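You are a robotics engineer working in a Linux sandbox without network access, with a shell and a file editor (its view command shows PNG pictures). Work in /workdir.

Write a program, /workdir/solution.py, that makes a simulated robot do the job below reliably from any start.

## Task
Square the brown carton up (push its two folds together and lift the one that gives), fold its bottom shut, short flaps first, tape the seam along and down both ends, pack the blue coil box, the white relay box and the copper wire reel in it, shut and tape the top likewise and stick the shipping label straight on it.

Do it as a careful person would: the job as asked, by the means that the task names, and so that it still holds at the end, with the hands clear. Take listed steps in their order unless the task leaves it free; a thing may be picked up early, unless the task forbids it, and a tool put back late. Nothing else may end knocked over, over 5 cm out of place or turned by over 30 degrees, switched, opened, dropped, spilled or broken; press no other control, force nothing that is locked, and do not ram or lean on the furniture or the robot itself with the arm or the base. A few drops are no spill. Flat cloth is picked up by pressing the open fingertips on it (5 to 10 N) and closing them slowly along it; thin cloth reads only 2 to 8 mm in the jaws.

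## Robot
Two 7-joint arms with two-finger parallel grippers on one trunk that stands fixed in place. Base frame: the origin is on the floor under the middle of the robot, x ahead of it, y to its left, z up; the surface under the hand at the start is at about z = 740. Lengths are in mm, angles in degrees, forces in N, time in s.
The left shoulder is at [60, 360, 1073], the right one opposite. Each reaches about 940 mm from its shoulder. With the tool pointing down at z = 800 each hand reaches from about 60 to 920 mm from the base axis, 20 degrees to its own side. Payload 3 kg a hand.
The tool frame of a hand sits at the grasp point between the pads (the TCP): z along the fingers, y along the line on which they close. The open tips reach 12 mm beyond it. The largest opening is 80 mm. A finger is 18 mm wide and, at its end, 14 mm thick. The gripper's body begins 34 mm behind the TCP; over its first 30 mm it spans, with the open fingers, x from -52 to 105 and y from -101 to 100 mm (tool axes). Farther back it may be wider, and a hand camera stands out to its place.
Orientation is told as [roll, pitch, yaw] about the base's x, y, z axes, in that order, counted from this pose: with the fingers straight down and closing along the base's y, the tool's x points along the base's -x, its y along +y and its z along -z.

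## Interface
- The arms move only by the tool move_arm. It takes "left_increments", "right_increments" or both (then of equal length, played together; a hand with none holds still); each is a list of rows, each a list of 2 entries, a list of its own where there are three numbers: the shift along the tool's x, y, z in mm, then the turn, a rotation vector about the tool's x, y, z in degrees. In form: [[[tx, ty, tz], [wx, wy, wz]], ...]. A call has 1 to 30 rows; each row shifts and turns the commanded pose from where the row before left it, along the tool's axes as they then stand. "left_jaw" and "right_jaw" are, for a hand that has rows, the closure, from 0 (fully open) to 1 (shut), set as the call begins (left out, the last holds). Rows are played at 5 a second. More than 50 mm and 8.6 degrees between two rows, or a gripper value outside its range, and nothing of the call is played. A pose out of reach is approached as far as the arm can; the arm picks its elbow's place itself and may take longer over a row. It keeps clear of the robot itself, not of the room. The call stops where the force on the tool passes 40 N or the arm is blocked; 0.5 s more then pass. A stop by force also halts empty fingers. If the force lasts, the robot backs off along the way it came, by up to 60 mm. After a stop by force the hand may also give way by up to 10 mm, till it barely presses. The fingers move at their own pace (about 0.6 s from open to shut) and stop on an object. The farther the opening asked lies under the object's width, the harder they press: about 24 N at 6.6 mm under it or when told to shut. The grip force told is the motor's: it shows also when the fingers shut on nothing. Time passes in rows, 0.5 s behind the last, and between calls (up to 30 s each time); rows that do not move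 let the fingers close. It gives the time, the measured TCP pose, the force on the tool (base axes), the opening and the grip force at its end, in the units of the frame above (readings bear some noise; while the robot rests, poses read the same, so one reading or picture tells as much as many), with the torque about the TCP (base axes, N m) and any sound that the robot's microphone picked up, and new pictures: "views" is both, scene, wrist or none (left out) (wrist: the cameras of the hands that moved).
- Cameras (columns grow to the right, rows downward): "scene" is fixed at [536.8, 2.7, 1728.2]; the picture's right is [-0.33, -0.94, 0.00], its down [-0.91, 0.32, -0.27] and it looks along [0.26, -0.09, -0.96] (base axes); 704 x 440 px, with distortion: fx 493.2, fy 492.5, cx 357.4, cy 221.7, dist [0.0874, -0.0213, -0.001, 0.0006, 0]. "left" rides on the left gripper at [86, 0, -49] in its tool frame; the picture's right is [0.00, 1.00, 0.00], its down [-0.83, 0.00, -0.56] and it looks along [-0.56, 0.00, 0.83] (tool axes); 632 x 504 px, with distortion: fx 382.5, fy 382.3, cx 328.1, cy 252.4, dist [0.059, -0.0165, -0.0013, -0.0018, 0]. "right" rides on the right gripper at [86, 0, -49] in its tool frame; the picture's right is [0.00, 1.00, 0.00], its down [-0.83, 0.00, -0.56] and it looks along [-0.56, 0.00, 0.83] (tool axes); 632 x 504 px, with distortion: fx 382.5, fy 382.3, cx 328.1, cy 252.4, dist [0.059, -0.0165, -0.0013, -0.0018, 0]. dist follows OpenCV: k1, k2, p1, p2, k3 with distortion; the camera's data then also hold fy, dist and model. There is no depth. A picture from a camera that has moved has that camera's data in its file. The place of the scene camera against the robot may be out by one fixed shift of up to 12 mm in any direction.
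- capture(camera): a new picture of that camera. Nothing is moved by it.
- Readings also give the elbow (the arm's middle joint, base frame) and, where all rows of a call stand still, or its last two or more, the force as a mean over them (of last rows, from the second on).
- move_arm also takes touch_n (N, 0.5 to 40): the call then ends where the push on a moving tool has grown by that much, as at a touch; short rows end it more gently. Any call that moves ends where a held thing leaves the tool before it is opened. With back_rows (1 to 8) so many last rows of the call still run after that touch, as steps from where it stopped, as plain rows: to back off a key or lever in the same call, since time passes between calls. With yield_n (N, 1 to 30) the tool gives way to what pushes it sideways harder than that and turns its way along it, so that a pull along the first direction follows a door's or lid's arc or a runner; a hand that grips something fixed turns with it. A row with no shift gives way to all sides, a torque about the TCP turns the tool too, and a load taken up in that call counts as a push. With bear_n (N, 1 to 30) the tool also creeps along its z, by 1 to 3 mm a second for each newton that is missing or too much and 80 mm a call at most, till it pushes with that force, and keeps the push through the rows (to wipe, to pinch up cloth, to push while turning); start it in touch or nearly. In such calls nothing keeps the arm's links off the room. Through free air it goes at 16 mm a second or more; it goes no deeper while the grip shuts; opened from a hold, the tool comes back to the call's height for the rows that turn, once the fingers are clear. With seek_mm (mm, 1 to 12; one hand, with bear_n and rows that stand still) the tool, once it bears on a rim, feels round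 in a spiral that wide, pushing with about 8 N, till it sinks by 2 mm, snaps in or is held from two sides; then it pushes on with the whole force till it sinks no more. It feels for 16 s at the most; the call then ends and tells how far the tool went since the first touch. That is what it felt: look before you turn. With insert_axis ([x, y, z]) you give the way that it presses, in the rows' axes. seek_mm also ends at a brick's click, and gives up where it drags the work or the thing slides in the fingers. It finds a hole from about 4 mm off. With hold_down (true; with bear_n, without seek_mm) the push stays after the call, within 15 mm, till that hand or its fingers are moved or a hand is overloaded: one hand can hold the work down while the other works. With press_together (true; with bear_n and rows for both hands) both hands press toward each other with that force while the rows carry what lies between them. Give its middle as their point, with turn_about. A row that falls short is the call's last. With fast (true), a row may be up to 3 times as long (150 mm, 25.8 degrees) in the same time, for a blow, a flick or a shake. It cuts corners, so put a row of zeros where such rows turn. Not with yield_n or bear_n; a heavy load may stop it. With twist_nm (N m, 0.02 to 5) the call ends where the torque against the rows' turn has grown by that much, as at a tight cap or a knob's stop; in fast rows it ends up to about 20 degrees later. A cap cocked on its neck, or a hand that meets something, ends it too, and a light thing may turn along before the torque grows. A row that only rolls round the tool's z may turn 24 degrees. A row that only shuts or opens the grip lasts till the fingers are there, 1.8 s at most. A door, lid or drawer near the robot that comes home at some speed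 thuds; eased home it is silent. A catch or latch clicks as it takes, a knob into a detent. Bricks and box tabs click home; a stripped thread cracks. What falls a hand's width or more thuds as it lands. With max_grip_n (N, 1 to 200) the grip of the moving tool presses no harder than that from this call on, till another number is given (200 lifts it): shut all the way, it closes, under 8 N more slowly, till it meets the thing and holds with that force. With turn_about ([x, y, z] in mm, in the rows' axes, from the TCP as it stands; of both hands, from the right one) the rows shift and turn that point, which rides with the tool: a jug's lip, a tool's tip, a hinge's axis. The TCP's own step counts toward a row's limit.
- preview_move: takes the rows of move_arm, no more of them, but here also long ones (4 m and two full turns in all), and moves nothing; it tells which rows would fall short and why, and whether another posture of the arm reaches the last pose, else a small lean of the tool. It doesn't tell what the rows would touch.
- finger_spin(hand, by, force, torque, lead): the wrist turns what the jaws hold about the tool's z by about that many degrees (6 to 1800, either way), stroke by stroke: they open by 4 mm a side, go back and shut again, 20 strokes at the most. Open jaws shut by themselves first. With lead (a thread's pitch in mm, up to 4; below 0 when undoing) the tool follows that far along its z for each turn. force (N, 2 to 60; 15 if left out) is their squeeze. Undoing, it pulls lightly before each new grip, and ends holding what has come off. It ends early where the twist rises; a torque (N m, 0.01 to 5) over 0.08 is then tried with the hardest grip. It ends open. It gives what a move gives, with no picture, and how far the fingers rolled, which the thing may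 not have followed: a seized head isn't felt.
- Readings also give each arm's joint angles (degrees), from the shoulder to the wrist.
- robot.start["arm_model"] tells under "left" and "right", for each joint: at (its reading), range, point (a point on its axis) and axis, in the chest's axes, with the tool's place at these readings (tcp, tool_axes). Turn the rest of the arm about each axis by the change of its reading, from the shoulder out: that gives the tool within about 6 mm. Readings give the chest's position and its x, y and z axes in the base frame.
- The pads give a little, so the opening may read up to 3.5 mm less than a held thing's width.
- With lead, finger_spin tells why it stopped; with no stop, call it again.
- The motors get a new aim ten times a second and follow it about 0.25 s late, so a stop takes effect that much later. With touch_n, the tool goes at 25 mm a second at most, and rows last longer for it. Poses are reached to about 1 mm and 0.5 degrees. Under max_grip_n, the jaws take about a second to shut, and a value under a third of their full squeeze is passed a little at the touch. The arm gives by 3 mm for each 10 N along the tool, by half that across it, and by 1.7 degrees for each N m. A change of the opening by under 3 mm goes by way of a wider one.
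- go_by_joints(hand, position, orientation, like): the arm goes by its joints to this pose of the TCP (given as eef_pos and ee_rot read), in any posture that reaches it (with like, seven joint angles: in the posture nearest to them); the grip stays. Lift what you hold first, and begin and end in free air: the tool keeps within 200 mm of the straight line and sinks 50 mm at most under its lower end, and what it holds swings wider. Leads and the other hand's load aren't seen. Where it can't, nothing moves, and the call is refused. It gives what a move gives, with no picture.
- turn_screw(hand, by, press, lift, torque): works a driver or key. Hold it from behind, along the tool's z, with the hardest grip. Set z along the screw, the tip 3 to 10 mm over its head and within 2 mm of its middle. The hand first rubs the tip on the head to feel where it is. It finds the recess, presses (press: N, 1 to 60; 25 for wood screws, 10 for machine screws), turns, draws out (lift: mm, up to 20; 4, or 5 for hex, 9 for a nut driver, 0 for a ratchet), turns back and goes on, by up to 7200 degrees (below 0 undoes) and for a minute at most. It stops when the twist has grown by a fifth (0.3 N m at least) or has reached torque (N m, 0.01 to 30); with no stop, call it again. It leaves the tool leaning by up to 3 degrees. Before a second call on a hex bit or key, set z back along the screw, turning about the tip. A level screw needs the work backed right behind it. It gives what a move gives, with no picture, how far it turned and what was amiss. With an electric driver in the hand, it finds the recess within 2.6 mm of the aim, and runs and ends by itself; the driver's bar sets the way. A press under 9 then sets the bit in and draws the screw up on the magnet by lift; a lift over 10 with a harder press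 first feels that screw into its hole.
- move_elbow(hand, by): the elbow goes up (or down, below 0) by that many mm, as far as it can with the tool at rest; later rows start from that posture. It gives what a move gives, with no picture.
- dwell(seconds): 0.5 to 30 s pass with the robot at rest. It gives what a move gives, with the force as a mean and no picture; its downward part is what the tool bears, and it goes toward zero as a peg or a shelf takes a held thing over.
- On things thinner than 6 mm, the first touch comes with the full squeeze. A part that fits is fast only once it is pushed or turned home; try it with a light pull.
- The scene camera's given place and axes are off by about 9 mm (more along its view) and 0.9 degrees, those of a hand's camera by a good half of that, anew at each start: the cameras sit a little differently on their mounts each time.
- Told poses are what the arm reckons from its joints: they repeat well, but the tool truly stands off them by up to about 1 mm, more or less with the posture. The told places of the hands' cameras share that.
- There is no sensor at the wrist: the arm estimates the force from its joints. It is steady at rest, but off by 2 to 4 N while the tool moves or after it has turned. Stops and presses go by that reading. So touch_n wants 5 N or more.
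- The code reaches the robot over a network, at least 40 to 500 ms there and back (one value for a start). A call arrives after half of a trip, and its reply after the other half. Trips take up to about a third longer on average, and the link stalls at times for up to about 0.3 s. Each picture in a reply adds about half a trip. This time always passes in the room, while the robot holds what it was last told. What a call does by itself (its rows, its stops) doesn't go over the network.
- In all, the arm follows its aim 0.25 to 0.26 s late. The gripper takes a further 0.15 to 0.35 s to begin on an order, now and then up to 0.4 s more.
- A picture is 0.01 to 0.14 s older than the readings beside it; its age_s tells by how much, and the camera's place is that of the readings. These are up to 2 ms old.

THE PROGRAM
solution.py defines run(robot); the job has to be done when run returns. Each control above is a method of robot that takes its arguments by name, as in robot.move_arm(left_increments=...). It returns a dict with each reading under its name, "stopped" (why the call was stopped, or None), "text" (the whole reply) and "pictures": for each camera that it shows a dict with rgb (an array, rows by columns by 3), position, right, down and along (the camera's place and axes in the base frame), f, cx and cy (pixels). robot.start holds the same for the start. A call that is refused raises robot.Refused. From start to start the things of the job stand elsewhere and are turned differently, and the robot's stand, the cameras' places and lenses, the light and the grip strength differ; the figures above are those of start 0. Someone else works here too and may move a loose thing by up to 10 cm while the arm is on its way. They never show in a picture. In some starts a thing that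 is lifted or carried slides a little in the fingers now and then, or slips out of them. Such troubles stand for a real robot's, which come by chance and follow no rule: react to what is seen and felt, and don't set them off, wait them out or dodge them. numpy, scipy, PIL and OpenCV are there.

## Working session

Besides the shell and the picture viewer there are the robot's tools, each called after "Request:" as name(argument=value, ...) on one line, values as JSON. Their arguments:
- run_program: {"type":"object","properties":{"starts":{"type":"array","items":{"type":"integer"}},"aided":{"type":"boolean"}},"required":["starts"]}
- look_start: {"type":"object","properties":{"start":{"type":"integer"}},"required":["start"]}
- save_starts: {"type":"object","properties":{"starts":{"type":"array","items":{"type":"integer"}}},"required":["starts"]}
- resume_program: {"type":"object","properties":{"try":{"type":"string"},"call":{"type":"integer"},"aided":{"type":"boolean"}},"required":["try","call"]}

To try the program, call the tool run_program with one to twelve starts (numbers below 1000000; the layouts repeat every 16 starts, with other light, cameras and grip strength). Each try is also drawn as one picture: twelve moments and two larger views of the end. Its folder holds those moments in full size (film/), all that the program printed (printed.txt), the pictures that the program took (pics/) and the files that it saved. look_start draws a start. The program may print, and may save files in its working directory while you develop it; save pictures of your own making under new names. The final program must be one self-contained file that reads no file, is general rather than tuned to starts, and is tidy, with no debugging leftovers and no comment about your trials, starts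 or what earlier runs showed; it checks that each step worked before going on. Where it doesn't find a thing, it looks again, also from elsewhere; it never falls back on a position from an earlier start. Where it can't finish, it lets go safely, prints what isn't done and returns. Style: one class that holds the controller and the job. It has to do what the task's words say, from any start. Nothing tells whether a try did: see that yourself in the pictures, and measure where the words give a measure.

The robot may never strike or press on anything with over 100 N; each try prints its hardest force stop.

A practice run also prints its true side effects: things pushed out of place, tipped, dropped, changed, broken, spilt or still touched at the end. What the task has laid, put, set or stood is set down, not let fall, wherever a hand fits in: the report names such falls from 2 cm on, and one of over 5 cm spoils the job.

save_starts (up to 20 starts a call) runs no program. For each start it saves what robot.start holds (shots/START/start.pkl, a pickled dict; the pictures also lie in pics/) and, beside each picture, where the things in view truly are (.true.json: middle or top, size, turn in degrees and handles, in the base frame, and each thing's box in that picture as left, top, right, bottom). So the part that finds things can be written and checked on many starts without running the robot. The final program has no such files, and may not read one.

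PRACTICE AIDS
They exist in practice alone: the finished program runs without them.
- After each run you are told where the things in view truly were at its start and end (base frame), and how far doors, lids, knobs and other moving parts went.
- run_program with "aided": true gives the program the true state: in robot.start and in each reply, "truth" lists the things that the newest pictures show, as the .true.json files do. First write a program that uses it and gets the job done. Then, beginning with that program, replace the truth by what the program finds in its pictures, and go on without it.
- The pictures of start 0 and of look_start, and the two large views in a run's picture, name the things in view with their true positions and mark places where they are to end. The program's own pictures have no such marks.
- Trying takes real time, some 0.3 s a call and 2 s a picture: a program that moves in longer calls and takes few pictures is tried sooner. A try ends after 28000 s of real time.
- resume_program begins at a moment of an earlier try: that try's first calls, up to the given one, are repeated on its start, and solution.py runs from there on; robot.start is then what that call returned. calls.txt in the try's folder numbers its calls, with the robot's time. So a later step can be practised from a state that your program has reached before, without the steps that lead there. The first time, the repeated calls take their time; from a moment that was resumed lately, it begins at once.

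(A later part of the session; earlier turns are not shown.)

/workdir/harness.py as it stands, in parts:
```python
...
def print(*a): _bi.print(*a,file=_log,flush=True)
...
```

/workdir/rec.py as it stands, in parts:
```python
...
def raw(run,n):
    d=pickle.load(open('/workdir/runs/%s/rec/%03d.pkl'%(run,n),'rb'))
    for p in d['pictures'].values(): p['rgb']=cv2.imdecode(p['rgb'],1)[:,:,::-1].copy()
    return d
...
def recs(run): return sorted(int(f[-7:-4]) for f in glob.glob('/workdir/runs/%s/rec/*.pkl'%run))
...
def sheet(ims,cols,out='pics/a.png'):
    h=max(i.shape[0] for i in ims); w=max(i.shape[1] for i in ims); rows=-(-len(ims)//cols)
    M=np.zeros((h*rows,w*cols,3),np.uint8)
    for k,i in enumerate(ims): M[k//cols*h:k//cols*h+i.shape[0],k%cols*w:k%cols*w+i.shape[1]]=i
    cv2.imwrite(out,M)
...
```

Request:
run_program(starts=[16,21,27,30,31,33,34,35,36,38,39,40], aided=true)

```text
start 16: the program ran to its end; ended at 361 s after 143 calls; force stops 8, the hardest at 56 N; side effects: sp carton right bottom is still touched; sp carton front bottom is still touched; picture: runs/066_start16/film.png
truly, at the start (base frame, mm): brown carton middle [740.0, -120.0, 742.0], turned -90.0 degrees; blue coil box middle [613.0, 32.0, 758.0], turned -2.0 degrees; brown carton inside top [695.0, -120.0, 818.0], turned -90.0 degrees; white relay box middle [879.0, 40.0, 757.0], turned -95.0 degrees; copper wire reel middle [665.0, 240.0, 760.0], turned -168.0 degrees; shipping label middle [843.0, 185.0, 815.0], turned -90.0 degrees; brown carton back bottom flap middle [651.0, -270.0, 751.0], turned to 0.0 degrees (shut 90.0, open 0.0); brown carton front bottom flap middle [651.0, -120.0, 742.0], turned to 0.0 degrees (shut 90.0, open 0.0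); brown carton back wall middle [740.0, -270.0, 751.0], turned to 178.0 degrees (shut 90.0, open 0.0); brown carton left bottom flap middle [655.0, -85.0, 748.0], turned to 0.0 degrees (shut 90.0, open 0.0); brown carton left wall middle [740.0, -85.0, 748.0], turned to 2.0 degrees (shut 90.0, open 0.0); label feeder middle [876.0, 185.0, 777.0], turned -90.0 degrees; masking tape middle [790.0, 405.0, 752.0], turned -90.0 degrees; brown carton back top flap middle [829.0, -270.0, 751.0], turned to 0.0 degrees (shut 90.0, open 0.0); brown carton front top flap middle [829.0, -120.0, 742.0], turned to 0.0 degrees (shut 90.0, open 0.0); red tape gun middle [764.0, -491.0, 769.0], turned 10.0 degrees
truly, at the end (base frame, mm): brown carton middle [615.0, -235.0, 866.0], turned -29.0 degrees; blue coil box middle [658.0, 329.0, 758.0], turned 30.0 degrees; brown carton inside top [652.0, -168.0, 911.0], turned -29.0 degrees; copper wire reel middle [665.0, 240.0, 760.0], turned -168.0 degrees; brown carton front bottom flap middle [614.0, -238.0, 955.0], turned to -4.2 degrees (shut 90.0, open 0.0); brown carton back bottom flap middle [713.0, -79.0, 940.0], turned to -53.9 degrees (shut 90.0, open 0.0); brown carton left bottom flap middle [588.0, -136.0, 928.0], turned to 67.6 degrees (shut 90.0, open 0.0); brown carton right bottom flap middle [726.0, -206.0, 930.0], turned to 64.5 degrees (shut 90.0, open 0.0); brown carton back wall middle [698.0, -106.0, 866.0], turned to 94.2 degrees (shut 90.0, open 0.0); brown carton right wall middle [755.0, -224.0, 866.0], turned to 85.8 degrees (shut 90.0, open 0.0); brown carton left wall middle [559.0, -117.0, 866.0], turned to 85.8 degrees (shut 90.0, open 0.0); brown carton front top flap middle [615.0, -236.0, 778.0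], turned to -1.0 degrees (shut 90.0, open 0.0); brown carton back top flap middle [698.0, -106.0, 778.0], turned to 0.6 degrees (shut 90.0, open 0.0); brown carton right top flap middle [755.0, -224.0, 782.0], turned to -0.0 degrees (shut 90.0, open 0.0); brown carton left top flap middle [559.0, -117.0, 781.0], turned to 0.0 degrees (shut 90.0, open 0.0); red tape gun middle [764.0, -491.0, 769.0], turned 10.0 degrees
truly, parts that move: brown carton back bottom flap turns from 90 (shut) to 0 (open) degrees: 0 at the start, -106.2 to 0 on the way, -53.9 at the end; brown carton front bottom flap turns from 90 (shut) to 0 (open) degrees: 0 at the start, -107.3 to 63 on the way, -4.2 at the end; brown carton back wall turns from 90 (shut) to 0 (open) degrees: 178 at the start, 45 to 178 on the way, 94.2 at the end; brown carton left bottom flap turns from 90 (shut) to 0 (open) degrees: 0 at the start, 0 to 124.1 on the way, 67.6 at the end; brown carton left wall turns from 90 (shut) to 0 (open) degrees: 2 at the start, 2 to 135 on the way, 85.8 at the end; brown carton back top flap turns from 90 (shut) to 0 (open) degrees: 0 at the start, 0 to 7.7 on the way, 0.6 at the end; brown carton front top flap turns from 90 (shut) to 0 (open) degrees: 0 at the start, -1 to 1.5 on the way, -1 at the end; brown carton left top flap turns from 90 (shut) to 0 (open) degrees: 0 at the start, 0 to 0 on the way, 0 at the end

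start 21: the program ran to its end; ended at 969 s after 315 calls; force stops 0; side effects: blue coil box was let fall 4 cm into its place; picture: runs/066_start21/film.png
truly, at the start (base frame, mm): brown carton middle [799.0, -300.0, 742.0], turned -95.0 degrees; blue coil box middle [705.0, -53.0, 758.0], turned -149.0 degrees; brown carton inside top [755.0, -296.0, 818.0], turned -95.0 degrees; white relay box middle [641.0, 225.0, 757.0], turned 54.0 degrees; copper wire reel middle [701.0, 53.0, 760.0], turned -165.0 degrees; shipping label middle [854.0, 15.0, 815.0], turned -101.0 degrees; brown carton front bottom flap middle [711.0, -292.0, 742.0], turned to 0.0 degrees (shut 90.0, open 0.0); brown carton back bottom flap middle [698.0, -442.0, 751.0], turned to 0.0 degrees (shut 90.0, open 0.0); brown carton left bottom flap middle [718.0, -258.0, 748.0], turned to 0.0 degrees (shut 90.0, open 0.0); brown carton right bottom flap middle [699.0, -477.0, 744.0], turned to -0.0 degrees (shut 90.0, open 0.0); brown carton back wall middle [786.0, -450.0, 751.0], turned to 178.0 degrees (shut 90.0, open 0.0); brown carton left wall middle [803.0, -265.0, 748.0], turned to 2.0 degrees (shut 90.0, open 0.0); brown carton left top flap middle [887.0, -273.0, 748.0], turned to 0.0 degrees (shut 90.0, open 0.0); brown carton front top flap middle [888.0, -308.0, 742.0], turned to 0.0 degrees (shut 90.0, open 0.0); brown carton back top flap middle [875.0, -457.0, 751.0], turned to 0.0 degrees (shut 90.0, open 0.0); red tape gun middle [762.0, -648.0, 769.0], turned 12.0 degrees
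truly, at the end (base frame, mm): brown carton middle [640.0, -198.0, 792.0], turned 149.0 degrees; shipping label middle [694.0, -96.0, 845.0], turned -121.0 degrees
truly, parts that move: brown carton front bottom flap turns from 90 (shut) to 0 (open) degrees: 0 at the start, -108.4 to 90.9 on the way, 90 at the end; brown carton back bottom flap turns from 90 (shut) to 0 (open) degrees: 0 at the start, -104.4 to 90.3 on the way, 90 at the end; brown carton left bottom flap turns from 90 (shut) to 0 (open) degrees: 0 at the start, 0 to 122.9 on the way, 89.7 at the end; brown carton right bottom flap turns from 90 (shut) to 0 (open) degrees: -0 at the start, -0 to 123.5 on the way, 89.7 at the end; brown carton back wall turns from 90 (shut) to 0 (open) degrees: 178 at the start, 45 to 178 on the way, 92.5 at the end; brown carton left wall turns from 90 (shut) to 0 (open) degrees: 2 at the start, 2 to 135 on the way, 87.5 at the end; brown carton left top flap turns from 90 (shut) to 0 (open) degrees: 0 at the start, -112.4 to 121.7 on the way, 89.9 at the end; brown carton front top flap turns from 90 (shut) to 0 (open) degrees: 0 at the start, -109.3 to 90.5 on the way, 90.1 at the end

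start 27: the program ran to its end; ended at 864 s after 269 calls; force stops 0; side effects: none; picture: runs/066_start27/film.png
truly, at the start (base frame, mm): brown carton middle [669.0, -51.0, 742.0], turned -77.0 degrees; blue coil box middle [650.0, 156.0, 758.0], turned 42.0 degrees; brown carton inside top [626.0, -61.0, 818.0], turned -77.0 degrees; white relay box middle [591.0, 306.0, 757.0], turned -117.0 degrees; copper wire reel middle [674.0, 356.0, 760.0], turned 20.0 degrees; shipping label middle [852.0, 178.0, 815.0], turned -92.0 degrees; masking tape middle [790.0, 405.0, 752.0], turned -90.0 degrees; brown carton back bottom flap middle [617.0, -217.0, 751.0], turned to 0.0 degrees (shut 90.0, open 0.0); brown carton front bottom flap middle [583.0, -71.0, 742.0], turned to 0.0 degrees (shut 90.0, open 0.0); brown carton back wall middle [704.0, -196.0, 751.0], turned to 178.0 degrees (shut 90.0, open 0.0); brown carton left bottom flap middle [578.0, -36.0, 748.0], turned to 0.0 degrees (shut 90.0, open 0.0); brown carton left wall middle [661.0, -16.0, 748.0], turned to 2.0 degrees (shut 90.0, open 0.0); label feeder middle [885.0, 176.0, 777.0], turned -92.0 degrees; brown carton back top flap middle [790.0, -176.0, 751.0], turned to 0.0 degrees (shut 90.0, open 0.0); brown carton left top flap middle [743.0, 3.0, 748.0], turned to 0.0 degrees (shut 90.0, open 0.0); brown carton front top flap middle [755.0, -30.0, 742.0], turned to 0.0 degrees (shut 90.0, open 0.0)
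truly, at the end (base frame, mm): brown carton middle [643.0, -191.0, 792.0], turned 149.0 degrees; shipping label middle [698.0, -90.0, 845.0], turned -121.0 degrees
truly, parts that move: brown carton back bottom flap turns from 90 (shut) to 0 (open) degrees: 0 at the start, -105.5 to 90.3 on the way, 90 at the end; brown carton front bottom flap turns from 90 (shut) to 0 (open) degrees: 0 at the start, -108 to 90.9 on the way, 90 at the end; brown carton back wall turns from 90 (shut) to 0 (open) degrees: 178 at the start, 45 to 178 on the way, 92.5 at the end; brown carton left bottom flap turns from 90 (shut) to 0 (open) degrees: 0 at the start, 0 to 123.8 on the way, 89.7 at the end; brown carton left wall turns from 90 (shut) to 0 (open) degrees: 2 at the start, 2 to 135 on the way, 87.5 at the end; brown carton back top flap turns from 90 (shut) to 0 (open) degrees: 0 at the start, -107.4 to 90.3 on the way, 90.2 at the end; brown carton left top flap turns from 90 (shut) to 0 (open) degrees: 0 at the start, -108.3 to 120.9 on the way, 89.9 at the end; brown carton front top flap turns from 90 (shut) to 0 (open) degrees: 0 at the start, -107.9 to 90.5 on the way, 90.2 at the end

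start 30: the program ran to its end; ended at 454 s after 169 calls; force stops 1, the hardest at 47 N; side effects: sp carton back bottom is still touched; sp carton front bottom is still touched; picture: runs/066_start30/film.png
truly, at the start (base frame, mm): brown carton middle [723.0, -142.0, 742.0], turned -83.0 degrees; blue coil box middle [715.0, 79.0, 758.0], turned -171.0 degrees; brown carton inside top [679.0, -148.0, 818.0], turned -83.0 degrees; white relay box middle [692.0, 269.0, 757.0], turned -22.0 degrees; copper wire reel middle [904.0, 272.0, 760.0], turned 87.0 degrees; shipping label middle [886.0, 103.0, 815.0], turned -99.0 degrees; brown carton front bottom flap middle [635.0, -154.0, 742.0], turned to 0.0 degrees (shut 90.0, open 0.0); brown carton left bottom flap middle [635.0, -118.0, 748.0], turned to 0.0 degrees (shut 90.0, open 0.0); brown carton back bottom flap middle [654.0, -302.0, 751.0], turned to 0.0 degrees (shut 90.0, open 0.0); brown carton left wall middle [719.0, -107.0, 748.0], turned to 2.0 degrees (shut 90.0, open 0.0); brown carton back wall middle [742.0, -291.0, 751.0], turned to 178.0 degrees (shut 90.0, open 0.0); brown carton left top flap middle [803.0, -97.0, 748.0], turned to 0.0 degrees (shut 90.0, open 0.0); brown carton front top flap middle [811.0, -131.0, 742.0], turned to 0.0 degrees (shut 90.0, open 0.0); brown carton back top flap middle [830.0, -280.0, 751.0], turned to 0.0 degrees (shut 90.0, open 0.0); masking tape middle [840.0, 405.0, 752.0], turned -90.0 degrees
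truly, at the end (base frame, mm): brown carton middle [657.0, -170.0, 866.0], turned -24.0 degrees; blue coil box middle [676.0, 374.0, 758.0], turned -180.0 degrees; brown carton inside top [688.0, -100.0, 911.0], turned -24.0 degrees; white relay box middle [692.0, 269.0, 757.0], turned -22.0 degrees; copper wire reel middle [904.0, 272.0, 760.0], turned 87.0 degrees; shipping label middle [886.0, 103.0, 815.0], turned -99.0 degrees; brown carton left bottom flap middle [623.0, -72.0, 913.0], turned to 90.0 degrees (shut 90.0, open 0.0); brown carton left wall middle [588.0, -55.0, 866.0], turned to 88.0 degrees (shut 90.0, open 0.0); brown carton front bottom flap middle [672.0, -135.0, 917.0], turned to 90.3 degrees (shut 90.0, open 0.0); brown carton back bottom flap middle [708.0, -67.0, 917.0], turned to 90.3 degrees (shut 90.0, open 0.0); brown carton back wall middle [724.0, -32.0, 866.0], turned to 92.0 degrees (shut 90.0, open 0.0); brown carton right bottom flap middle [758.0, -130.0, 913.0], turned to 90.0 degrees (shut 90.0, open 0.0); brown carton front top flap middle [658.0, -168.0, 778.0], turned to 3.1 degrees (shut 90.0, open 0.0); brown carton right wall middle [792.0, -147.0, 867.0], turned to 88.0 degrees (shut 90.0, open 0.0); brown carton right top flap middle [793.0, -147.0, 782.0], turned to -0.0 degrees (shut 90.0, open 0.0); label feeder middle [919.0, 97.0, 777.0], turned -99.0 degrees
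truly, parts that move: brown carton front bottom flap turns from 90 (shut) to 0 (open) degrees: 0 at the start, -105.9 to 91 on the way, 90.3 at the end; brown carton left bottom flap turns from 90 (shut) to 0 (open) degrees: 0 at the start, 0 to 116.9 on the way, 90 at the end; brown carton back bottom flap turns from 90 (shut) to 0 (open) degrees: 0 at the start, -104.9 to 90.3 on the way, 90.3 at the end; brown carton left wall turns from 90 (shut) to 0 (open) degrees: 2 at the start, 2 to 135 on the way, 88 at the end; brown carton back wall turns from 90 (shut) to 0 (open) degrees: 178 at the start, 45 to 178 on the way, 92 at the end; brown carton left top flap turns from 90 (shut) to 0 (open) degrees: 0 at the start, 0 to 0 on the way, 0 at the end; brown carton front top flap turns from 90 (shut) to 0 (open) degrees: 0 at the start, -1.9 to 3.7 on the way, 3.1 at the end; brown carton back top flap turns from 90 (shut) to 0 (open) degrees: 0 at the start, -0.3 to 8.4 on the way, 0 at the end

start 31: the program ran to its end; ended at 274 s after 21 calls; force stops 0; side effects: none; picture: runs/066_start31/film.png
truly, at the start (base frame, mm): brown carton middle [678.0, -210.0, 742.0], turned -87.0 degrees; blue coil box middle [698.0, 84.0, 758.0], turned -157.0 degrees; brown carton inside top [634.0, -213.0, 818.0], turned -87.0 degrees; white relay box middle [665.0, -39.0, 757.0], turned 10.0 degrees; copper wire reel middle [669.0, 199.0, 760.0], turned 94.0 degrees; shipping label middle [827.0, 72.0, 815.0], turned -58.0 degrees; brown carton back bottom flap middle [598.0, -365.0, 751.0], turned to 0.0 degrees (shut 90.0, open 0.0); brown carton front bottom flap middle [589.0, -216.0, 742.0], turned to 0.0 degrees (shut 90.0, open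 0.0); label feeder middle [855.0, 90.0, 777.0], turned -58.0 degrees; brown carton left bottom flap middle [591.0, -180.0, 748.0], turned to 0.0 degrees (shut 90.0, open 0.0); brown carton back wall middle [687.0, -360.0, 751.0], turned to 178.0 degrees (shut 90.0, open 0.0); brown carton left wall middle [676.0, -175.0, 748.0], turned to 2.0 degrees (shut 90.0, open 0.0); masking tape middle [790.0, 355.0, 752.0], turned -90.0 degrees; brown carton back top flap middle [776.0, -355.0, 751.0], turned to 0.0 degrees (shut 90.0, open 0.0); brown carton front top flap middle [767.0, -205.0, 742.0], turned to 0.0 degrees (shut 90.0, open 0.0); brown carton left top flap middle [761.0, -170.0, 748.0], turned to 0.0 degrees (shut 90.0, open 0.0)
truly, at the end (base frame, mm): brown carton middle [678.0, -210.0, 742.0], turned -87.0 degrees; blue coil box middle [698.0, 84.0, 758.0], turned -157.0 degrees; brown carton inside top [634.0, -213.0, 818.0], turned -87.0 degrees; white relay box middle [665.0, -39.0, 757.0], turned 10.0 degrees; copper wire reel middle [669.0, 199.0, 760.0], turned 94.0 degrees; shipping label middle [827.0, 72.0, 815.0], turned -58.0 degrees; brown carton right bottom flap middle [604.0, -400.0, 744.0], turned to -0.0 degrees (shut 90.0, open 0.0); brown carton back bottom flap middle [598.0, -365.0, 751.0], turned to 0.0 degrees (shut 90.0, open 0.0)
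truly, parts that move: brown carton back bottom flap turns from 90 (shut) to 0 (open) degrees: 0 at the start, 0 to 0 on the way, 0 at the end; brown carton front bottom flap turns from 90 (shut) to 0 (open) degrees: 0 at the start, 0 to 0 on the way, 0 at the end; brown carton left bottom flap turns from 90 (shut) to 0 (open) degrees: 0 at the start, 0 to 0 on the way, 0 at the end; brown carton back wall turns from 90 (shut) to 0 (open) degrees: 178 at the start, 178 to 178 on the way, 178 at the end; brown carton left wall turns from 90 (shut) to 0 (open) degrees: 2 at the start, 2 to 2 on the way, 2 at the end; brown carton back top flap turns from 90 (shut) to 0 (open) degrees: 0 at the start, 0 to 0 on the way, 0 at the end; brown carton front top flap turns from 90 (shut) to 0 (open) degrees: 0 at the start, 0 to 0 on the way, 0 at the end; brown carton left top flap turns from 90 (shut) to 0 (open) degrees: 0 at the start, 0 to 0 on the way, 0 at the end

start 33: the program ran to its end; ended at 458 s after 175 calls; force stops 0; side effects: sp carton back bottom is still touched; sp carton front bottom is still touched; picture: runs/066_start33/film.png
truly, at the start (base frame, mm): brown carton middle [726.0, -207.0, 742.0], turned -89.0 degrees; blue coil box middle [679.0, -17.0, 758.0], turned 115.0 degrees; brown carton inside top [682.0, -207.0, 818.0], turned -89.0 degrees; white relay box middle [628.0, 133.0, 757.0], turned 42.0 degrees; copper wire reel middle [811.0, -6.0, 760.0], turned 145.0 degrees; shipping label middle [823.0, 175.0, 815.0], turned -109.0 degrees; brown carton back bottom flap middle [640.0, -358.0, 751.0], turned to 0.0 degrees (shut 90.0, open 0.0); brown carton front bottom flap middle [637.0, -208.0, 742.0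], turned to 0.0 degrees (shut 90.0, open 0.0); brown carton left bottom flap middle [641.0, -173.0, 748.0], turned to 0.0 degrees (shut 90.0, open 0.0); brown carton back wall middle [729.0, -357.0, 751.0], turned to 178.0 degrees (shut 90.0, open 0.0); label feeder middle [855.0, 165.0, 777.0], turned -109.0 degrees; brown carton left wall middle [726.0, -172.0, 748.0], turned to 2.0 degrees (shut 90.0, open 0.0); masking tape middle [790.0, 355.0, 752.0], turned -90.0 degrees; brown carton back top flap middle [818.0, -355.0, 751.0], turned to 0.0 degrees (shut 90.0, open 0.0); brown carton front top flap middle [815.0, -205.0, 742.0], turned to 0.0 degrees (shut 90.0, open 0.0); brown carton left top flap middle [811.0, -170.0, 748.0], turned to 0.0 degrees (shut 90.0, open 0.0)
truly, at the end (base frame, mm): brown carton middle [672.0, -180.0, 866.0], turned -28.0 degrees; blue coil box middle [630.0, 359.0, 758.0], turned 30.0 degrees; brown carton inside top [708.0, -112.0, 911.0], turned -28.0 degrees; white relay box middle [660.0, 270.0, 757.0], turned 30.0 degrees; copper wire reel middle [705.0, 194.0, 760.0], turned 159.0 degrees; shipping label middle [823.0, 175.0, 815.0], turned -109.0 degrees; brown carton left bottom flap middle [645.0, -80.0, 913.0], turned to 90.0 degrees (shut 90.0, open 0.0); brown carton left wall middle [613.0, -61.0, 866.0], turned to 87.4 degrees (shut 90.0, open 0.0); brown carton front bottom flap middle [690.0, -146.0, 917.0], turned to 90.3 degrees (shut 90.0, open 0.0); brown carton back bottom flap middle [732.0, -81.0, 917.0], turned to 90.3 degrees (shut 90.0, open 0.0); brown carton back wall middle [750.0, -47.0, 866.0], turned to 92.6 degrees (shut 90.0, open 0.0); brown carton right bottom flap middle [777.0, -147.0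, 913.0], turned to 90.0 degrees (shut 90.0, open 0.0); brown carton front top flap middle [673.0, -179.0, 778.0], turned to 1.5 degrees (shut 90.0, open 0.0); brown carton right wall middle [810.0, -166.0, 866.0], turned to 87.4 degrees (shut 90.0, open 0.0); brown carton right top flap middle [810.0, -166.0, 782.0], turned to -0.0 degrees (shut 90.0, open 0.0); label feeder middle [855.0, 165.0, 777.0], turned -109.0 degrees
truly, parts that move: brown carton back bottom flap turns from 90 (shut) to 0 (open) degrees: 0 at the start, -104.5 to 90.3 on the way, 90.3 at the end; brown carton front bottom flap turns from 90 (shut) to 0 (open) degrees: 0 at the start, -108.4 to 90.9 on the way, 90.3 at the end; brown carton left bottom flap turns from 90 (shut) to 0 (open) degrees: 0 at the start, 0 to 123 on the way, 90 at the end; brown carton back wall turns from 90 (shut) to 0 (open) degrees: 178 at the start, 45.5 to 178 on the way, 92.6 at the end; brown carton left wall turns from 90 (shut) to 0 (open) degrees: 2 at the start, 2 to 134.5 on the way, 87.4 at the end; brown carton back top flap turns from 90 (shut) to 0 (open) degrees: 0 at the start, -1.1 to 1.4 on the way, 0.1 at the end; brown carton front top flap turns from 90 (shut) to 0 (open) degrees: 0 at the start, -0.3 to 2.4 on the way, 1.5 at the end; brown carton left top flap turns from 90 (shut) to 0 (open) degrees: 0 at the start, 0 to 0 on the way, 0 at the end

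start 34: the program ran to its end; ended at 829 s after 266 calls; force stops 0; side effects: none; picture: runs/066_start34/film.png
truly, at the start (base frame, mm): brown carton middle [723.0, -187.0, 742.0], turned -88.0 degrees; blue coil box middle [677.0, 31.0, 758.0], turned 150.0 degrees; brown carton inside top [678.0, -189.0, 818.0], turned -88.0 degrees; white relay box middle [676.0, 163.0, 757.0], turned -44.0 degrees; copper wire reel middle [776.0, 140.0, 760.0], turned 91.0 degrees; shipping label middle [849.0, 32.0, 815.0], turned -101.0 degrees; brown carton back bottom flap middle [639.0, -340.0, 751.0], turned to 0.0 degrees (shut 90.0, open 0.0); brown carton back wall middle [728.0, -337.0, 751.0], turned to 178.0 degrees (shut 90.0, open 0.0); brown carton front bottom flap middle [634.0, -190.0, 742.0], turned to 0.0 degrees (shut 90.0, open 0.0); masking tape middle [790.0, 255.0, 752.0], turned -90.0 degrees; brown carton left bottom flap middle [637.0, -155.0, 748.0], turned to 0.0 degrees (shut 90.0, open 0.0); label feeder middle [881.0, 25.0, 777.0], turned -101.0 degrees; brown carton left wall middle [721.0, -152.0, 748.0], turned to 2.0 degrees (shut 90.0, open 0.0); brown carton back top flap middle [817.0, -334.0, 751.0], turned to 0.0 degrees (shut 90.0, open 0.0); brown carton front top flap middle [811.0, -184.0, 742.0], turned to 0.0 degrees (shut 90.0, open 0.0); brown carton left top flap middle [806.0, -149.0, 748.0], turned to 0.0 degrees (shut 90.0, open 0.0)
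truly, at the end (base frame, mm): brown carton middle [637.0, -195.0, 792.0], turned 148.0 degrees; shipping label middle [693.0, -95.0, 845.0], turned -122.0 degrees
truly, parts that move: brown carton back bottom flap turns from 90 (shut) to 0 (open) degrees: 0 at the start, -105.6 to 90.3 on the way, 90 at the end; brown carton back wall turns from 90 (shut) to 0 (open) degrees: 178 at the start, 45 to 178 on the way, 91.8 at the end; brown carton front bottom flap turns from 90 (shut) to 0 (open) degrees: 0 at the start, -108.8 to 91 on the way, 90 at the end; brown carton left bottom flap turns from 90 (shut) to 0 (open) degrees: 0 at the start, 0 to 125.1 on the way, 89.7 at the end; brown carton left wall turns from 90 (shut) to 0 (open) degrees: 2 at the start, 2 to 135 on the way, 88.2 at the end; brown carton back top flap turns from 90 (shut) to 0 (open) degrees: 0 at the start, -107.9 to 90.3 on the way, 90.2 at the end; brown carton front top flap turns from 90 (shut) to 0 (open) degrees: 0 at the start, -109.8 to 90.6 on the way, 90.2 at the end; brown carton left top flap turns from 90 (shut) to 0 (open) degrees: 0 at the start, -110.6 to 125.2 on the way, 89.9 at the end

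start 35: the program ran to its end; ended at 997 s after 334 calls; force stops 0; side effects: blue coil box was let fall 4 cm into its place; picture: runs/066_start35/film.png
truly, at the start (base frame, mm): brown carton middle [740.0, -220.0, 742.0], turned -90.0 degrees; blue coil box middle [718.0, -38.0, 758.0], turned -81.0 degrees; brown carton inside top [695.0, -220.0, 818.0], turned -90.0 degrees; white relay box middle [611.0, 3.0, 757.0], turned -130.0 degrees; copper wire reel middle [660.0, 231.0, 760.0], turned 88.0 degrees; shipping label middle [843.0, 85.0, 815.0], turned -90.0 degrees; brown carton back bottom flap middle [651.0, -370.0, 751.0], turned to 0.0 degrees (shut 90.0, open 0.0); brown carton front bottom flap middle [651.0, -220.0, 742.0], turned to 0.0 degrees (shut 90.0, open 0.0); brown carton left bottom flap middle [655.0, -185.0, 748.0], turned to 0.0 degrees (shut 90.0, open 0.0); brown carton right bottom flap middle [655.0, -405.0, 744.0], turned to -0.0 degrees (shut 90.0, open 0.0); brown carton back wall middle [740.0, -370.0, 751.0], turned to 178.0 degrees (shut 90.0, open 0.0); brown carton left wall middle [740.0, -185.0, 748.0], turned to 2.0 degrees (shut 90.0, open 0.0); brown carton back top flap middle [829.0, -370.0, 751.0], turned to 0.0 degrees (shut 90.0, open 0.0)
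truly, at the end (base frame, mm): brown carton middle [645.0, -199.0, 792.0], turned 153.0 degrees; shipping label middle [697.0, -95.0, 845.0], turned -117.0 degrees
truly, parts that move: brown carton back bottom flap turns from 90 (shut) to 0 (open) degrees: 0 at the start, -104.8 to 90.3 on the way, 90 at the end; brown carton front bottom flap turns from 90 (shut) to 0 (open) degrees: 0 at the start, -108.6 to 90.9 on the way, 90 at the end; brown carton left bottom flap turns from 90 (shut) to 0 (open) degrees: 0 at the start, 0 to 120.1 on the way, 89.7 at the end; brown carton right bottom flap turns from 90 (shut) to 0 (open) degrees: -0 at the start, -0 to 121.7 on the way, 89.7 at the end; brown carton back wall turns from 90 (shut) to 0 (open) degrees: 178 at the start, 45 to 178 on the way, 90.2 at the end; brown carton left wall turns from 90 (shut) to 0 (open) degrees: 2 at the start, 2 to 135 on the way, 89.8 at the end; brown carton back top flap turns from 90 (shut) to 0 (open) degrees: 0 at the start, -105.1 to 90.3 on the way, 90.3 at the end; brown carton front top flap turns from 90 (shut) to 0 (open) degrees: 0 at the start, -111.2 to 90.9 on the way, 90.1 at the end

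start 36: the program ran to its end; ended at 737 s after 277 calls; force stops 0; side effects: sp relays was dropped, not set down; white relay box was let fall 14 cm into its place; picture: runs/066_start36/film.png
truly, at the start (base frame, mm): brown carton middle [740.0, -270.0, 742.0], turned -90.0 degrees; blue coil box middle [662.0, 25.0, 758.0], turned 101.0 degrees; brown carton inside top [695.0, -270.0, 818.0], turned -90.0 degrees; white relay box middle [737.0, -101.0, 757.0], turned 116.0 degrees; copper wire reel middle [640.0, 178.0, 760.0], turned -68.0 degrees; shipping label middle [843.0, 35.0, 815.0], turned -90.0 degrees; brown carton left bottom flap middle [655.0, -235.0, 748.0], turned to 0.0 degrees (shut 90.0, open 0.0); brown carton front bottom flap middle [651.0, -270.0, 742.0], turned to 0.0 degrees (shut 90.0, open 0.0); brown carton back bottom flap middle [651.0, -420.0, 751.0], turned to 0.0 degrees (shut 90.0, open 0.0); brown carton right bottom flap middle [655.0, -455.0, 744.0], turned to -0.0 degrees (shut 90.0, open 0.0); masking tape middle [790.0, 255.0, 752.0], turned -90.0 degrees; brown carton left wall middle [740.0, -235.0, 748.0], turned to 2.0 degrees (shut 90.0, open 0.0); brown carton back wall middle [740.0, -420.0, 751.0], turned to 178.0 degrees (shut 90.0, open 0.0)
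truly, at the end (base frame, mm): brown carton middle [644.0, -193.0, 792.0], turned 149.0 degrees; blue coil box middle [751.0, -136.0, 765.0], turned -120.0 degrees; brown carton inside top [683.0, -127.0, 748.0], turned 149.0 degrees; white relay box middle [750.0, 85.0, 762.0], turned 133.0 degrees; copper wire reel middle [640.0, 178.0, 760.0], turned -68.0 degrees; shipping label middle [843.0, 35.0, 815.0], turned -90.0 degrees; brown carton front top flap middle [628.0, -220.0, 865.0], turned to -55.5 degrees (shut 90.0, open 0.0)
truly, parts that move: brown carton left bottom flap turns from 90 (shut) to 0 (open) degrees: 0 at the start, 0 to 125.3 on the way, 89.7 at the end; brown carton front bottom flap turns from 90 (shut) to 0 (open) degrees: 0 at the start, -108.8 to 90.9 on the way, 90 at the end; brown carton back bottom flap turns from 90 (shut) to 0 (open) degrees: 0 at the start, -107.8 to 90.4 on the way, 90 at the end; brown carton right bottom flap turns from 90 (shut) to 0 (open) degrees: -0 at the start, -0 to 123.4 on the way, 89.7 at the end; brown carton left wall turns from 90 (shut) to 0 (open) degrees: 2 at the start, 2 to 135 on the way, 87.4 at the end; brown carton back wall turns from 90 (shut) to 0 (open) degrees: 178 at the start, 45 to 178 on the way, 92.6 at the end; brown carton back top flap turns from 90 (shut) to 0 (open) degrees: 0 at the start, -108 to 3.8 on the way, -55.5 at the end; brown carton front top flap turns from 90 (shut) to 0 (open) degrees: 0 at the start, -108.1 to 1.9 on the way, -55.5 at the end

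start 38: the program ran to its end; ended at 805 s after 295 calls; force stops 0; side effects: white relay box was let fall 2 cm into its place; picture: runs/066_start38/film.png
truly, at the start (base frame, mm): brown carton middle [735.0, -206.0, 742.0], turned -72.0 degrees; blue coil box middle [752.0, 138.0, 758.0], turned -167.0 degrees; brown carton inside top [693.0, -220.0, 818.0], turned -72.0 degrees; white relay box middle [670.0, 275.0, 757.0], turned -43.0 degrees; copper wire reel middle [630.0, 69.0, 760.0], turned 102.0 degrees; shipping label middle [779.0, 9.0, 815.0], turned -92.0 degrees; brown carton front bottom flap middle [651.0, -234.0, 742.0], turned to 0.0 degrees (shut 90.0, open 0.0); brown carton back bottom flap middle [698.0, -376.0, 751.0], turned to 0.0 degrees (shut 90.0, open 0.0); brown carton left bottom flap middle [643.0, -199.0, 748.0], turned to 0.0 degrees (shut 90.0, open 0.0); brown carton left wall middle [724.0, -172.0, 748.0], turned to 2.0 degrees (shut 90.0, open 0.0); brown carton back wall middle [782.0, -348.0, 751.0], turned to 178.0 degrees (shut 90.0, open 0.0); masking tape middle [790.0, 305.0, 752.0], turned -90.0 degrees; label feeder middle [812.0, 8.0, 777.0], turned -92.0 degrees; brown carton left top flap middle [805.0, -146.0, 748.0], turned to 0.0 degrees (shut 90.0, open 0.0); brown carton front top flap middle [819.0, -178.0, 742.0], turned to 0.0 degrees (shut 90.0, open 0.0); brown carton back top flap middle [866.0, -320.0, 751.0], turned to 0.0 degrees (shut 90.0, open 0.0)
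truly, at the end (base frame, mm): brown carton middle [614.0, -241.0, 792.0], turned 150.0 degrees; shipping label middle [669.0, -138.0, 845.0], turned -120.0 degrees
truly, parts that move: brown carton front bottom flap turns from 90 (shut) to 0 (open) degrees: 0 at the start, -106 to 90.3 on the way, 90 at the end; brown carton back bottom flap turns from 90 (shut) to 0 (open) degrees: 0 at the start, -105.9 to 90.3 on the way, 90 at the end; brown carton left bottom flap turns from 90 (shut) to 0 (open) degrees: 0 at the start, 0 to 122.7 on the way, 89.7 at the end; brown carton left wall turns from 90 (shut) to 0 (open) degrees: 2 at the start, 2 to 135 on the way, 87.5 at the end; brown carton back wall turns from 90 (shut) to 0 (open) degrees: 178 at the start, 45 to 178 on the way, 92.5 at the end; brown carton left top flap turns from 90 (shut) to 0 (open) degrees: 0 at the start, -108.2 to 120.1 on the way, 89.9 at the end; brown carton front top flap turns from 90 (shut) to 0 (open) degrees: 0 at the start, -108.9 to 90.5 on the way, 90.2 at the end; brown carton back top flap turns from 90 (shut) to 0 (open) degrees: 0 at the start, -108 to 90.3 on the way, 90.2 at the end

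start 39: the program ran to its end; ended at 815 s after 307 calls; force stops 0; side effects: sp carton back top is still touched; sp carton front top is still touched; picture: runs/066_start39/film.png
truly, at the start (base frame, mm): brown carton middle [755.0, -190.0, 742.0], turned -91.0 degrees; blue coil box middle [750.0, 56.0, 758.0], turned 56.0 degrees; brown carton inside top [711.0, -189.0, 818.0], turned -91.0 degrees; white relay box middle [638.0, 22.0, 757.0], turned 57.0 degrees; copper wire reel middle [737.0, 239.0, 760.0], turned -55.0 degrees; shipping label middle [843.0, 135.0, 815.0], turned -90.0 degrees; masking tape middle [790.0, 355.0, 752.0], turned -90.0 degrees; label feeder middle [876.0, 135.0, 777.0], turned -90.0 degrees; brown carton front bottom flap middle [667.0, -188.0, 742.0], turned to 0.0 degrees (shut 90.0, open 0.0); brown carton left bottom flap middle [671.0, -153.0, 748.0], turned to 0.0 degrees (shut 90.0, open 0.0); brown carton back bottom flap middle [665.0, -338.0, 751.0], turned to 0.0 degrees (shut 90.0, open 0.0); brown carton right bottom flap middle [668.0, -373.0, 744.0], turned to -0.0 degrees (shut 90.0, open 0.0); brown carton left wall middle [756.0, -155.0, 748.0], turned to 2.0 degrees (shut 90.0, open 0.0); brown carton back wall middle [753.0, -340.0, 751.0], turned to 178.0 degrees (shut 90.0, open 0.0)
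truly, at the end (base frame, mm): brown carton middle [643.0, -194.0, 792.0], turned 148.0 degrees; shipping label middle [843.0, 135.0, 815.0], turned -90.0 degrees; brown carton right top flap middle [619.0, -87.0, 839.0], turned to 90.0 degrees (shut 90.0, open 0.0); brown carton right wall middle [586.0, -68.0, 792.0], turned to 87.5 degrees (shut 90.0, open 0.0); brown carton back top flap middle [699.0, -92.0, 843.0], turned to 90.3 degrees (shut 90.0, open 0.0); brown carton front top flap middle [663.0, -161.0, 843.0], turned to 90.3 degrees (shut 90.0, open 0.0); brown carton front bottom flap middle [663.0, -161.0, 742.0], turned to 90.0 degrees (shut 90.0, open 0.0); brown carton left top flap middle [743.0, -167.0, 839.0], turned to 90.0 degrees (shut 90.0, open 0.0); brown carton left wall middle [776.0, -186.0, 792.0], turned to 87.5 degrees (shut 90.0, open 0.0); label feeder middle [876.0, 135.0, 777.0], turned -90.0 degrees
truly, parts that move: brown carton front bottom flap turns from 90 (shut) to 0 (open) degrees: 0 at the start, -106.5 to 90.3 on the way, 90 at the end; brown carton left bottom flap turns from 90 (shut) to 0 (open) degrees: 0 at the start, 0 to 127.2 on the way, 89.7 at the end; brown carton back bottom flap turns from 90 (shut) to 0 (open) degrees: 0 at the start, -106.8 to 90.3 on the way, 90 at the end; brown carton right bottom flap turns from 90 (shut) to 0 (open) degrees: -0 at the start, -0 to 116.1 on the way, 89.7 at the end; brown carton left wall turns from 90 (shut) to 0 (open) degrees: 2 at the start, 2 to 134.6 on the way, 87.5 at the end; brown carton back wall turns from 90 (shut) to 0 (open) degrees: 178 at the start, 45.4 to 178 on the way, 92.5 at the end; brown carton back top flap turns from 90 (shut) to 0 (open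) degrees: 0 at the start, -107.2 to 90.3 on the way, 90.3 at the end; brown carton front top flap turns from 90 (shut) to 0 (open) degrees: 0 at the start, -108.6 to 90.5 on the way, 90.3 at the end

start 40: the program ran to its end; ended at 820 s after 295 calls; force stops 0; side effects: none; picture: runs/066_start40/film.png
truly, at the start (base frame, mm): brown carton middle [708.0, -200.0, 742.0], turned -84.0 degrees; blue coil box middle [688.0, -14.0, 758.0], turned 74.0 degrees; brown carton inside top [664.0, -204.0, 818.0], turned -84.0 degrees; white relay box middle [717.0, 99.0, 757.0], turned 113.0 degrees; copper wire reel middle [805.0, 26.0, 760.0], turned 61.0 degrees; shipping label middle [845.0, 146.0, 815.0], turned -83.0 degrees; brown carton back bottom flap middle [635.0, -358.0, 751.0], turned to 0.0 degrees (shut 90.0, open 0.0); brown carton front bottom flap middle [620.0, -209.0, 742.0], turned to 0.0 degrees (shut 90.0, open 0.0); brown carton left bottom flap middle [620.0, -173.0, 748.0], turned to 0.0 degrees (shut 90.0, open 0.0); brown carton back wall middle [724.0, -349.0, 751.0], turned to 178.0 degrees (shut 90.0, open 0.0); brown carton left wall middle [705.0, -165.0, 748.0], turned to 2.0 degrees (shut 90.0, open 0.0); brown carton back top flap middle [812.0, -340.0, 751.0], turned to 0.0 degrees (shut 90.0, open 0.0); brown carton front top flap middle [797.0, -190.0, 742.0], turned to 0.0 degrees (shut 90.0, open 0.0); brown carton left top flap middle [789.0, -156.0, 748.0], turned to 0.0 degrees (shut 90.0, open 0.0); red tape gun middle [736.0, -577.0, 769.0], turned 13.0 degrees
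truly, at the end (base frame, mm): brown carton middle [640.0, -190.0, 792.0], turned 151.0 degrees; shipping label middle [693.0, -88.0, 845.0], turned -118.0 degrees
truly, parts that move: brown carton back bottom flap turns from 90 (shut) to 0 (open) degrees: 0 at the start, -106.2 to 90.3 on the way, 90 at the end; brown carton front bottom flap turns from 90 (shut) to 0 (open) degrees: 0 at the start, -109.2 to 90.9 on the way, 90 at the end; brown carton left bottom flap turns from 90 (shut) to 0 (open) degrees: 0 at the start, 0 to 122.7 on the way, 89.7 at the end; brown carton back wall turns from 90 (shut) to 0 (open) degrees: 178 at the start, 45 to 178 on the way, 90.5 at the end; brown carton left wall turns from 90 (shut) to 0 (open) degrees: 2 at the start, 2 to 135 on the way, 89.5 at the end; brown carton back top flap turns from 90 (shut) to 0 (open) degrees: 0 at the start, -108.5 to 90.3 on the way, 90.2 at the end; brown carton front top flap turns from 90 (shut) to 0 (open) degrees: 0 at the start, -109.5 to 90.9 on the way, 90.2 at the end; brown carton left top flap turns from 90 (shut) to 0 (open) degrees: 0 at the start, -109.7 to 122.4 on the way, 89.9 at the end
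```

```bash
cd /workdir; for s in 16 21 27 30 31 33 34 35 36 38 39 40; do echo "--- $s"; grep -E "FAILED|Trying|Taking|Not done|job is done|keeps its|Traceback" runs/066_start$s/log.txt | cut -c1-190; done
```

```text
--- 16
FAILED shut and tape the bottom stopped in row 14 (right hand): the force on the tool passed its limit at 41 N (the readings are from after the stop); the commanded pose is now the measured 
FAILED shut and tape the bottom stopped in row 10 (right hand): the force on the tool passed its limit at 40 N (the readings are from after the stop); the commanded pose is now the measured 
FAILED shut and tape the bottom stopped in row 11 (right hand): the force on the tool passed its limit at 44 N (the readings are from after the stop); the commanded pose is now the measured 
FAILED shut and tape the bottom stopped in row 11 (right hand): the force on the tool passed its limit at 45 N (the readings are from after the stop); the commanded pose is now the measured 
--- 21
The job is done.
--- 27
The job is done.
--- 30
FAILED shut and tape the bottom stopped in row 12 (right hand): the held thing left the tool; the commanded pose is now the measured one
FAILED shut and tape the bottom stopped in row 10 (right hand): the held thing left the tool; the commanded pose is now the measured one
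FAILED shut and tape the bottom the tape gun isn't seen
FAILED shut and tape the bottom the tape gun isn't seen
--- 31
Trying to make room: there is no room to arrange the goods
Trying to make room: there is no room to arrange the goods
Trying to make room: there is no room to arrange the goods
Trying to make room: there is no room to arrange the goods
Trying to make room: there is no room to arrange the goods
Trying to make room: there is no room to arrange the goods
Trying to make room: there is no room to arrange the goods
Trying to make room: there is no room to arrange the goods
Not done: make room; square the carton up; stand it up; shut and tape the bottom; turn it over; pack the blue coil box; pack the white relay box; pack the copper wire reel; shut and tape the
--- 33
Trying to make room: the copper wire reel has moved
FAILED shut and tape the bottom stopped in row 16 (right hand): the held thing left the tool; the commanded pose is now the measured one
FAILED shut and tape the bottom the tape gun isn't seen
FAILED shut and tape the bottom the tape gun isn't seen
FAILED shut and tape the bottom the tape gun isn't seen
--- 34
The job is done.
--- 35
FAILED pack the blue coil box the blue coil box has moved
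FAILED pack the white relay box the white relay box isn't where it was
FAILED pack the white relay box the white relay box isn't where it was
FAILED pack the white relay box the white relay box isn't where it was
The job is done.
--- 36
FAILED turn it over the carton hasn't turned
FAILED pack the white relay box stopped in row 3 (left hand): the held thing left the tool; the commanded pose is now the measured one
FAILED pack the white relay box the white relay box isn't seen
FAILED pack the white relay box the white relay box isn't seen
FAILED pack the white relay box the white relay box isn't seen
--- 38
The job is done.
--- 39
Trying to make room: the white relay box has moved
Trying to make room: the white relay box isn't where it was
FAILED shut and tape the top stopped in row 1 (right hand): the held thing left the tool; the commanded pose is now the measured one
FAILED shut and tape the top the tape gun isn't seen
FAILED shut and tape the top the tape gun isn't seen
FAILED shut and tape the top the tape gun isn't seen
--- 40
The job is done.
```

```bash
cd /workdir; for s in 30 33 39; do echo "--- $s"; grep -B9 -A3 -E "^FAILED.*left the tool" runs/066_start$s/log.txt | cut -c1-200; done
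```

```text
--- 30
      carton bottom up sr [ 685 -108  -24   87   91   87   89   89] sc0.91 sh0.92 err [-1.2  2.7  0.5  0.2] bbf=90 btf=1 fbf=90 ftf=3 lbf=90 ltf=0 lw=88 rbf=90
 85 259.8 seal>take_gun r[ 558 -498 1048] e3.3 F[1 1 2] w41.9  
 86 262.3 seal>take_gun>pick r[ 764 -545  884] e0.9 F[0 1 0] w59.8  PIC
      spot tape gun ['right'] [ 765.4 -547.2   -6.1] sc0.83 sh0.77 err [ 0.7  0.7 -0.1] 
 87 264.6 seal>take_gun>pick r[ 765 -547  814] e0.3 F[0 1 1] w59.8  
 88 267.0 seal>take_gun>pick r[ 765 -547  769] e0.6 F[-1 -1 -1] w59.8  
 89 269.4 seal>take_gun>pick>grip r[ 765 -547  769] e0.8 F[-1 -1 -1] w22.1  
 90 272.1 seal>take_gun>rise r[ 765 -547  970] e0.5 F[ 0  0 -4] w22.1 T0.16 el1263  
 91 275.0 seal>take_gun r[ 766 -431 1041] e275.4 F[ 0  0 -1] w0.0 thud PIC STOP stopped in row 12 (right hand): the held thing left the tool; the commanded pose is now the measured
FAILED shut and tape the bottom stopped in row 12 (right hand): the held thing left the tool; the commanded pose is now the measured one
 95 277.1 let_go>rise l[ 602  -77 1010] e10.0 F[1 2 2] w43.9  
 96 279.7 let_go>grip r[ 766 -432 1041] e0.6 F[ 0  0 -1] w40.0  
 97 280.6 let_go>rise r[ 766 -432 1061] e0.5 F[-2  0  0] w40.0  
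--
      carton bottom up sr [692 -96 -24  87  88  89  91  89] sc0.91 sh0.96 err [-0.6  3.   0.5 -0.2] bbf=90 btf=0 fbf=90 ftf=2 lbf=90 ltf=0 lw=88 rbf=90
118 335.2 seal>take_gun r[ 561 -500 1050] e0.8 F[ 1  2 -3] w40.0  
119 337.6 seal>take_gun>pick r[ 766 -547  884] e1.4 F[ 0  0 -2] w60.0  PIC
      spot tape gun ['right'] [ 766.4 -547.8   -6.2] sc0.84 sh0.77 err [ 0.8  1.2 -0.2] 
120 340.4 seal>take_gun>pick r[ 767 -548  814] e0.9 F[-1  2 -2] w60.0  
121 342.9 seal>take_gun>pick r[ 767 -548  770] e0.9 F[-1  1 -1] w60.0  
122 345.1 seal>take_gun>pick>grip r[ 767 -548  769] e0.6 F[ 0  1 -1] w21.9  
123 347.1 seal>take_gun>rise r[ 766 -548  970] e0.3 F[ 0  1 -4] w22.1 T-0.05 el1267  
124 349.8 seal>take_gun r[ 769 -448 1029] e304.8 F[-1  0  0] w0.0  PIC STOP stopped in row 10 (right hand): the held thing left the tool; the commanded pose is now the measured
FAILED shut and tape the bottom stopped in row 10 (right hand): the held thing left the tool; the commanded pose is now the measured one
128 351.7 let_go>rise l[ 602  -78 1010] e10.4 F[1 3 2] w43.9  
129 353.6 let_go>grip r[ 769 -448 1029] e0.4 F[-1  1  0] w40.0  
130 355.2 let_go>rise r[ 769 -448 1050] e0.7 F[ 0  0 -1] w40.0  
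--- 33
      carton bottom up sr [ 698 -134  -29   87   86   88   88  105] sc0.93 sh0.97 err [-0.4  0.3  0.5 -0.6] bbf=90 btf=0 fbf=90 ftf=1 lbf=90 ltf=0 lw=87 rbf=90
103 299.0 seal>take_gun r[ 561 -500 1048] e2.0 F[ 0 -1 -1] w40.0  
104 301.4 seal>take_gun>pick r[ 731 -591  884] e2.5 F[-1 -1 -1] w60.1  PIC
      spot tape gun ['right'] [ 729.4 -593.    -8.9] sc0.85 sh0.74 err [ 1.  -2.1 -0.9] 
105 303.6 seal>take_gun>pick r[ 729 -592  814] e0.8 F[ 1 -2 -1] w60.1  
106 306.1 seal>take_gun>pick r[ 729 -592  768] e1.3 F[0 0 0] w60.1  
107 308.1 seal>take_gun>pick>grip r[ 729 -592  769] e1.0 F[-1  1  0] w21.9  
108 310.1 seal>take_gun>rise r[ 729 -593  969] e1.0 F[ 0  0 -4] w21.9 T0.03 el1288  
109 313.9 seal>take_gun r[ 753 -417 1074] e226.8 F[1 2 0] w0.0 thud PIC STOP stopped in row 16 (right hand): the held thing left the tool; the commanded pose is now the measured
FAILED shut and tape the bottom stopped in row 16 (right hand): the held thing left the tool; the commanded pose is now the measured one
113 315.5 let_go>rise l[ 618  -97 1010] e10.4 F[-2 -5 -2] w43.9  
114 318.3 let_go>grip r[ 751 -418 1074] e1.7 F[ 1  3 -1] w40.0  
115 319.1 let_go>rise r[ 752 -418 1094] e1.0 F[ 1  4 -2] w40.0  
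--- 39
      carton upright sr [ 681 -125  -32   93   81   91   85   84] sc0.90 sh0.96 err [-0.   0.9  0.5 -0.1] bbf=90 btf=90 fbf=90 ftf=90 lbf=89 ltf=90 lw=87 rtf=90
231 646.7 seal>take_gun r[ 562 -500 1050] e1.6 F[1 2 0] w40.1  
232 649.9 seal>take_gun>pick r[ 733 -564  885] e1.7 F[0 1 0] w60.1  PIC
      spot tape gun ['right'] [ 734.2 -562.3    9.2] sc0.85 sh0.74 err [ 1.  -0.2 -0.8] 
233 652.2 seal>take_gun>pick r[ 736 -563  814] e1.7 F[1 1 0] w60.1  
234 654.6 seal>take_gun>pick r[ 736 -562  770] e1.6 F[-1  1  1] w60.1  
235 656.9 seal>take_gun>pick>grip r[ 735 -562  769] e1.0 F[-1  1  1] w22.0  
236 658.7 seal>take_gun>rise r[ 735 -562  970] e0.8 F[ 0  0 -2] w0.0 T-0.18 el1291 thud 
237 659.5 seal>take_gun r[ 735 -562  971] e362.5 F[ 0  0 -2] w0.0  PIC STOP stopped in row 1 (right hand): the held thing left the tool; the commanded pose is now the measured 
FAILED shut and tape the top stopped in row 1 (right hand): the held thing left the tool; the commanded pose is now the measured one
241 661.7 let_go>rise l[ 603  -81 1011] e11.4 F[ 2 -2 -2] w43.6  
242 663.7 let_go>grip r[ 735 -562  971] e0.4 F[ 0  1 -1] w40.0  
243 664.6 let_go>rise r[ 735 -562 1000] e0.5 F[0 1 0] w40.0  
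```

```bash
cd /workdir; cat > t2.py <<'E'
from rec import *
ims=[]
for run,n0 in (('066_start30',91),('066_start30',124),('066_start33',109),('066_start39',237),('066_start36',0)):
    R=recs(run)
    if not n0:
        n0=int([l for l in open('runs/%s/log.txt'%run) if 'left the tool' in l][0].split()[0])
    k=0
    for n in R:
        if n>n0+4:
            d=raw(run,n)
            if 'scene' in d['pictures']:
                im=d['pictures']['scene']['rgb'][:,:,::-1].copy(); cv2.putText(im,'%s %d'%(run,n),(3,14),0,.5,(0,255,255),1); ims.append(im)
                print(run,n,[(t['name'],t['centre'],t.get('yaw'),t.get('handles')) for t in d['truth'] if 'gun' in t['name'] or 'relay' in t['name']])
                break
sheet(ims,3)
E
./py t2.py
```

```text
066_start30 99 [('white relay box', [692.0, 269.0, 757.0], -22.0, None)]
066_start30 132 [('white relay box', [692.0, 269.0, 757.0], -22.0, None), ('red tape gun', [689.0, -540.0, 767.0], 25.0, [[597.0, -563.0, 758.0]])]
066_start33 117 [('white relay box', [660.0, 270.0, 757.0], 30.0, None)]
066_start39 245 [('white relay box', [696.0, -89.0, 760.0], 58.0, None)]
066_start36 223 [('white relay box', [750.0, 85.0, 762.0], 133.0, None)]
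```

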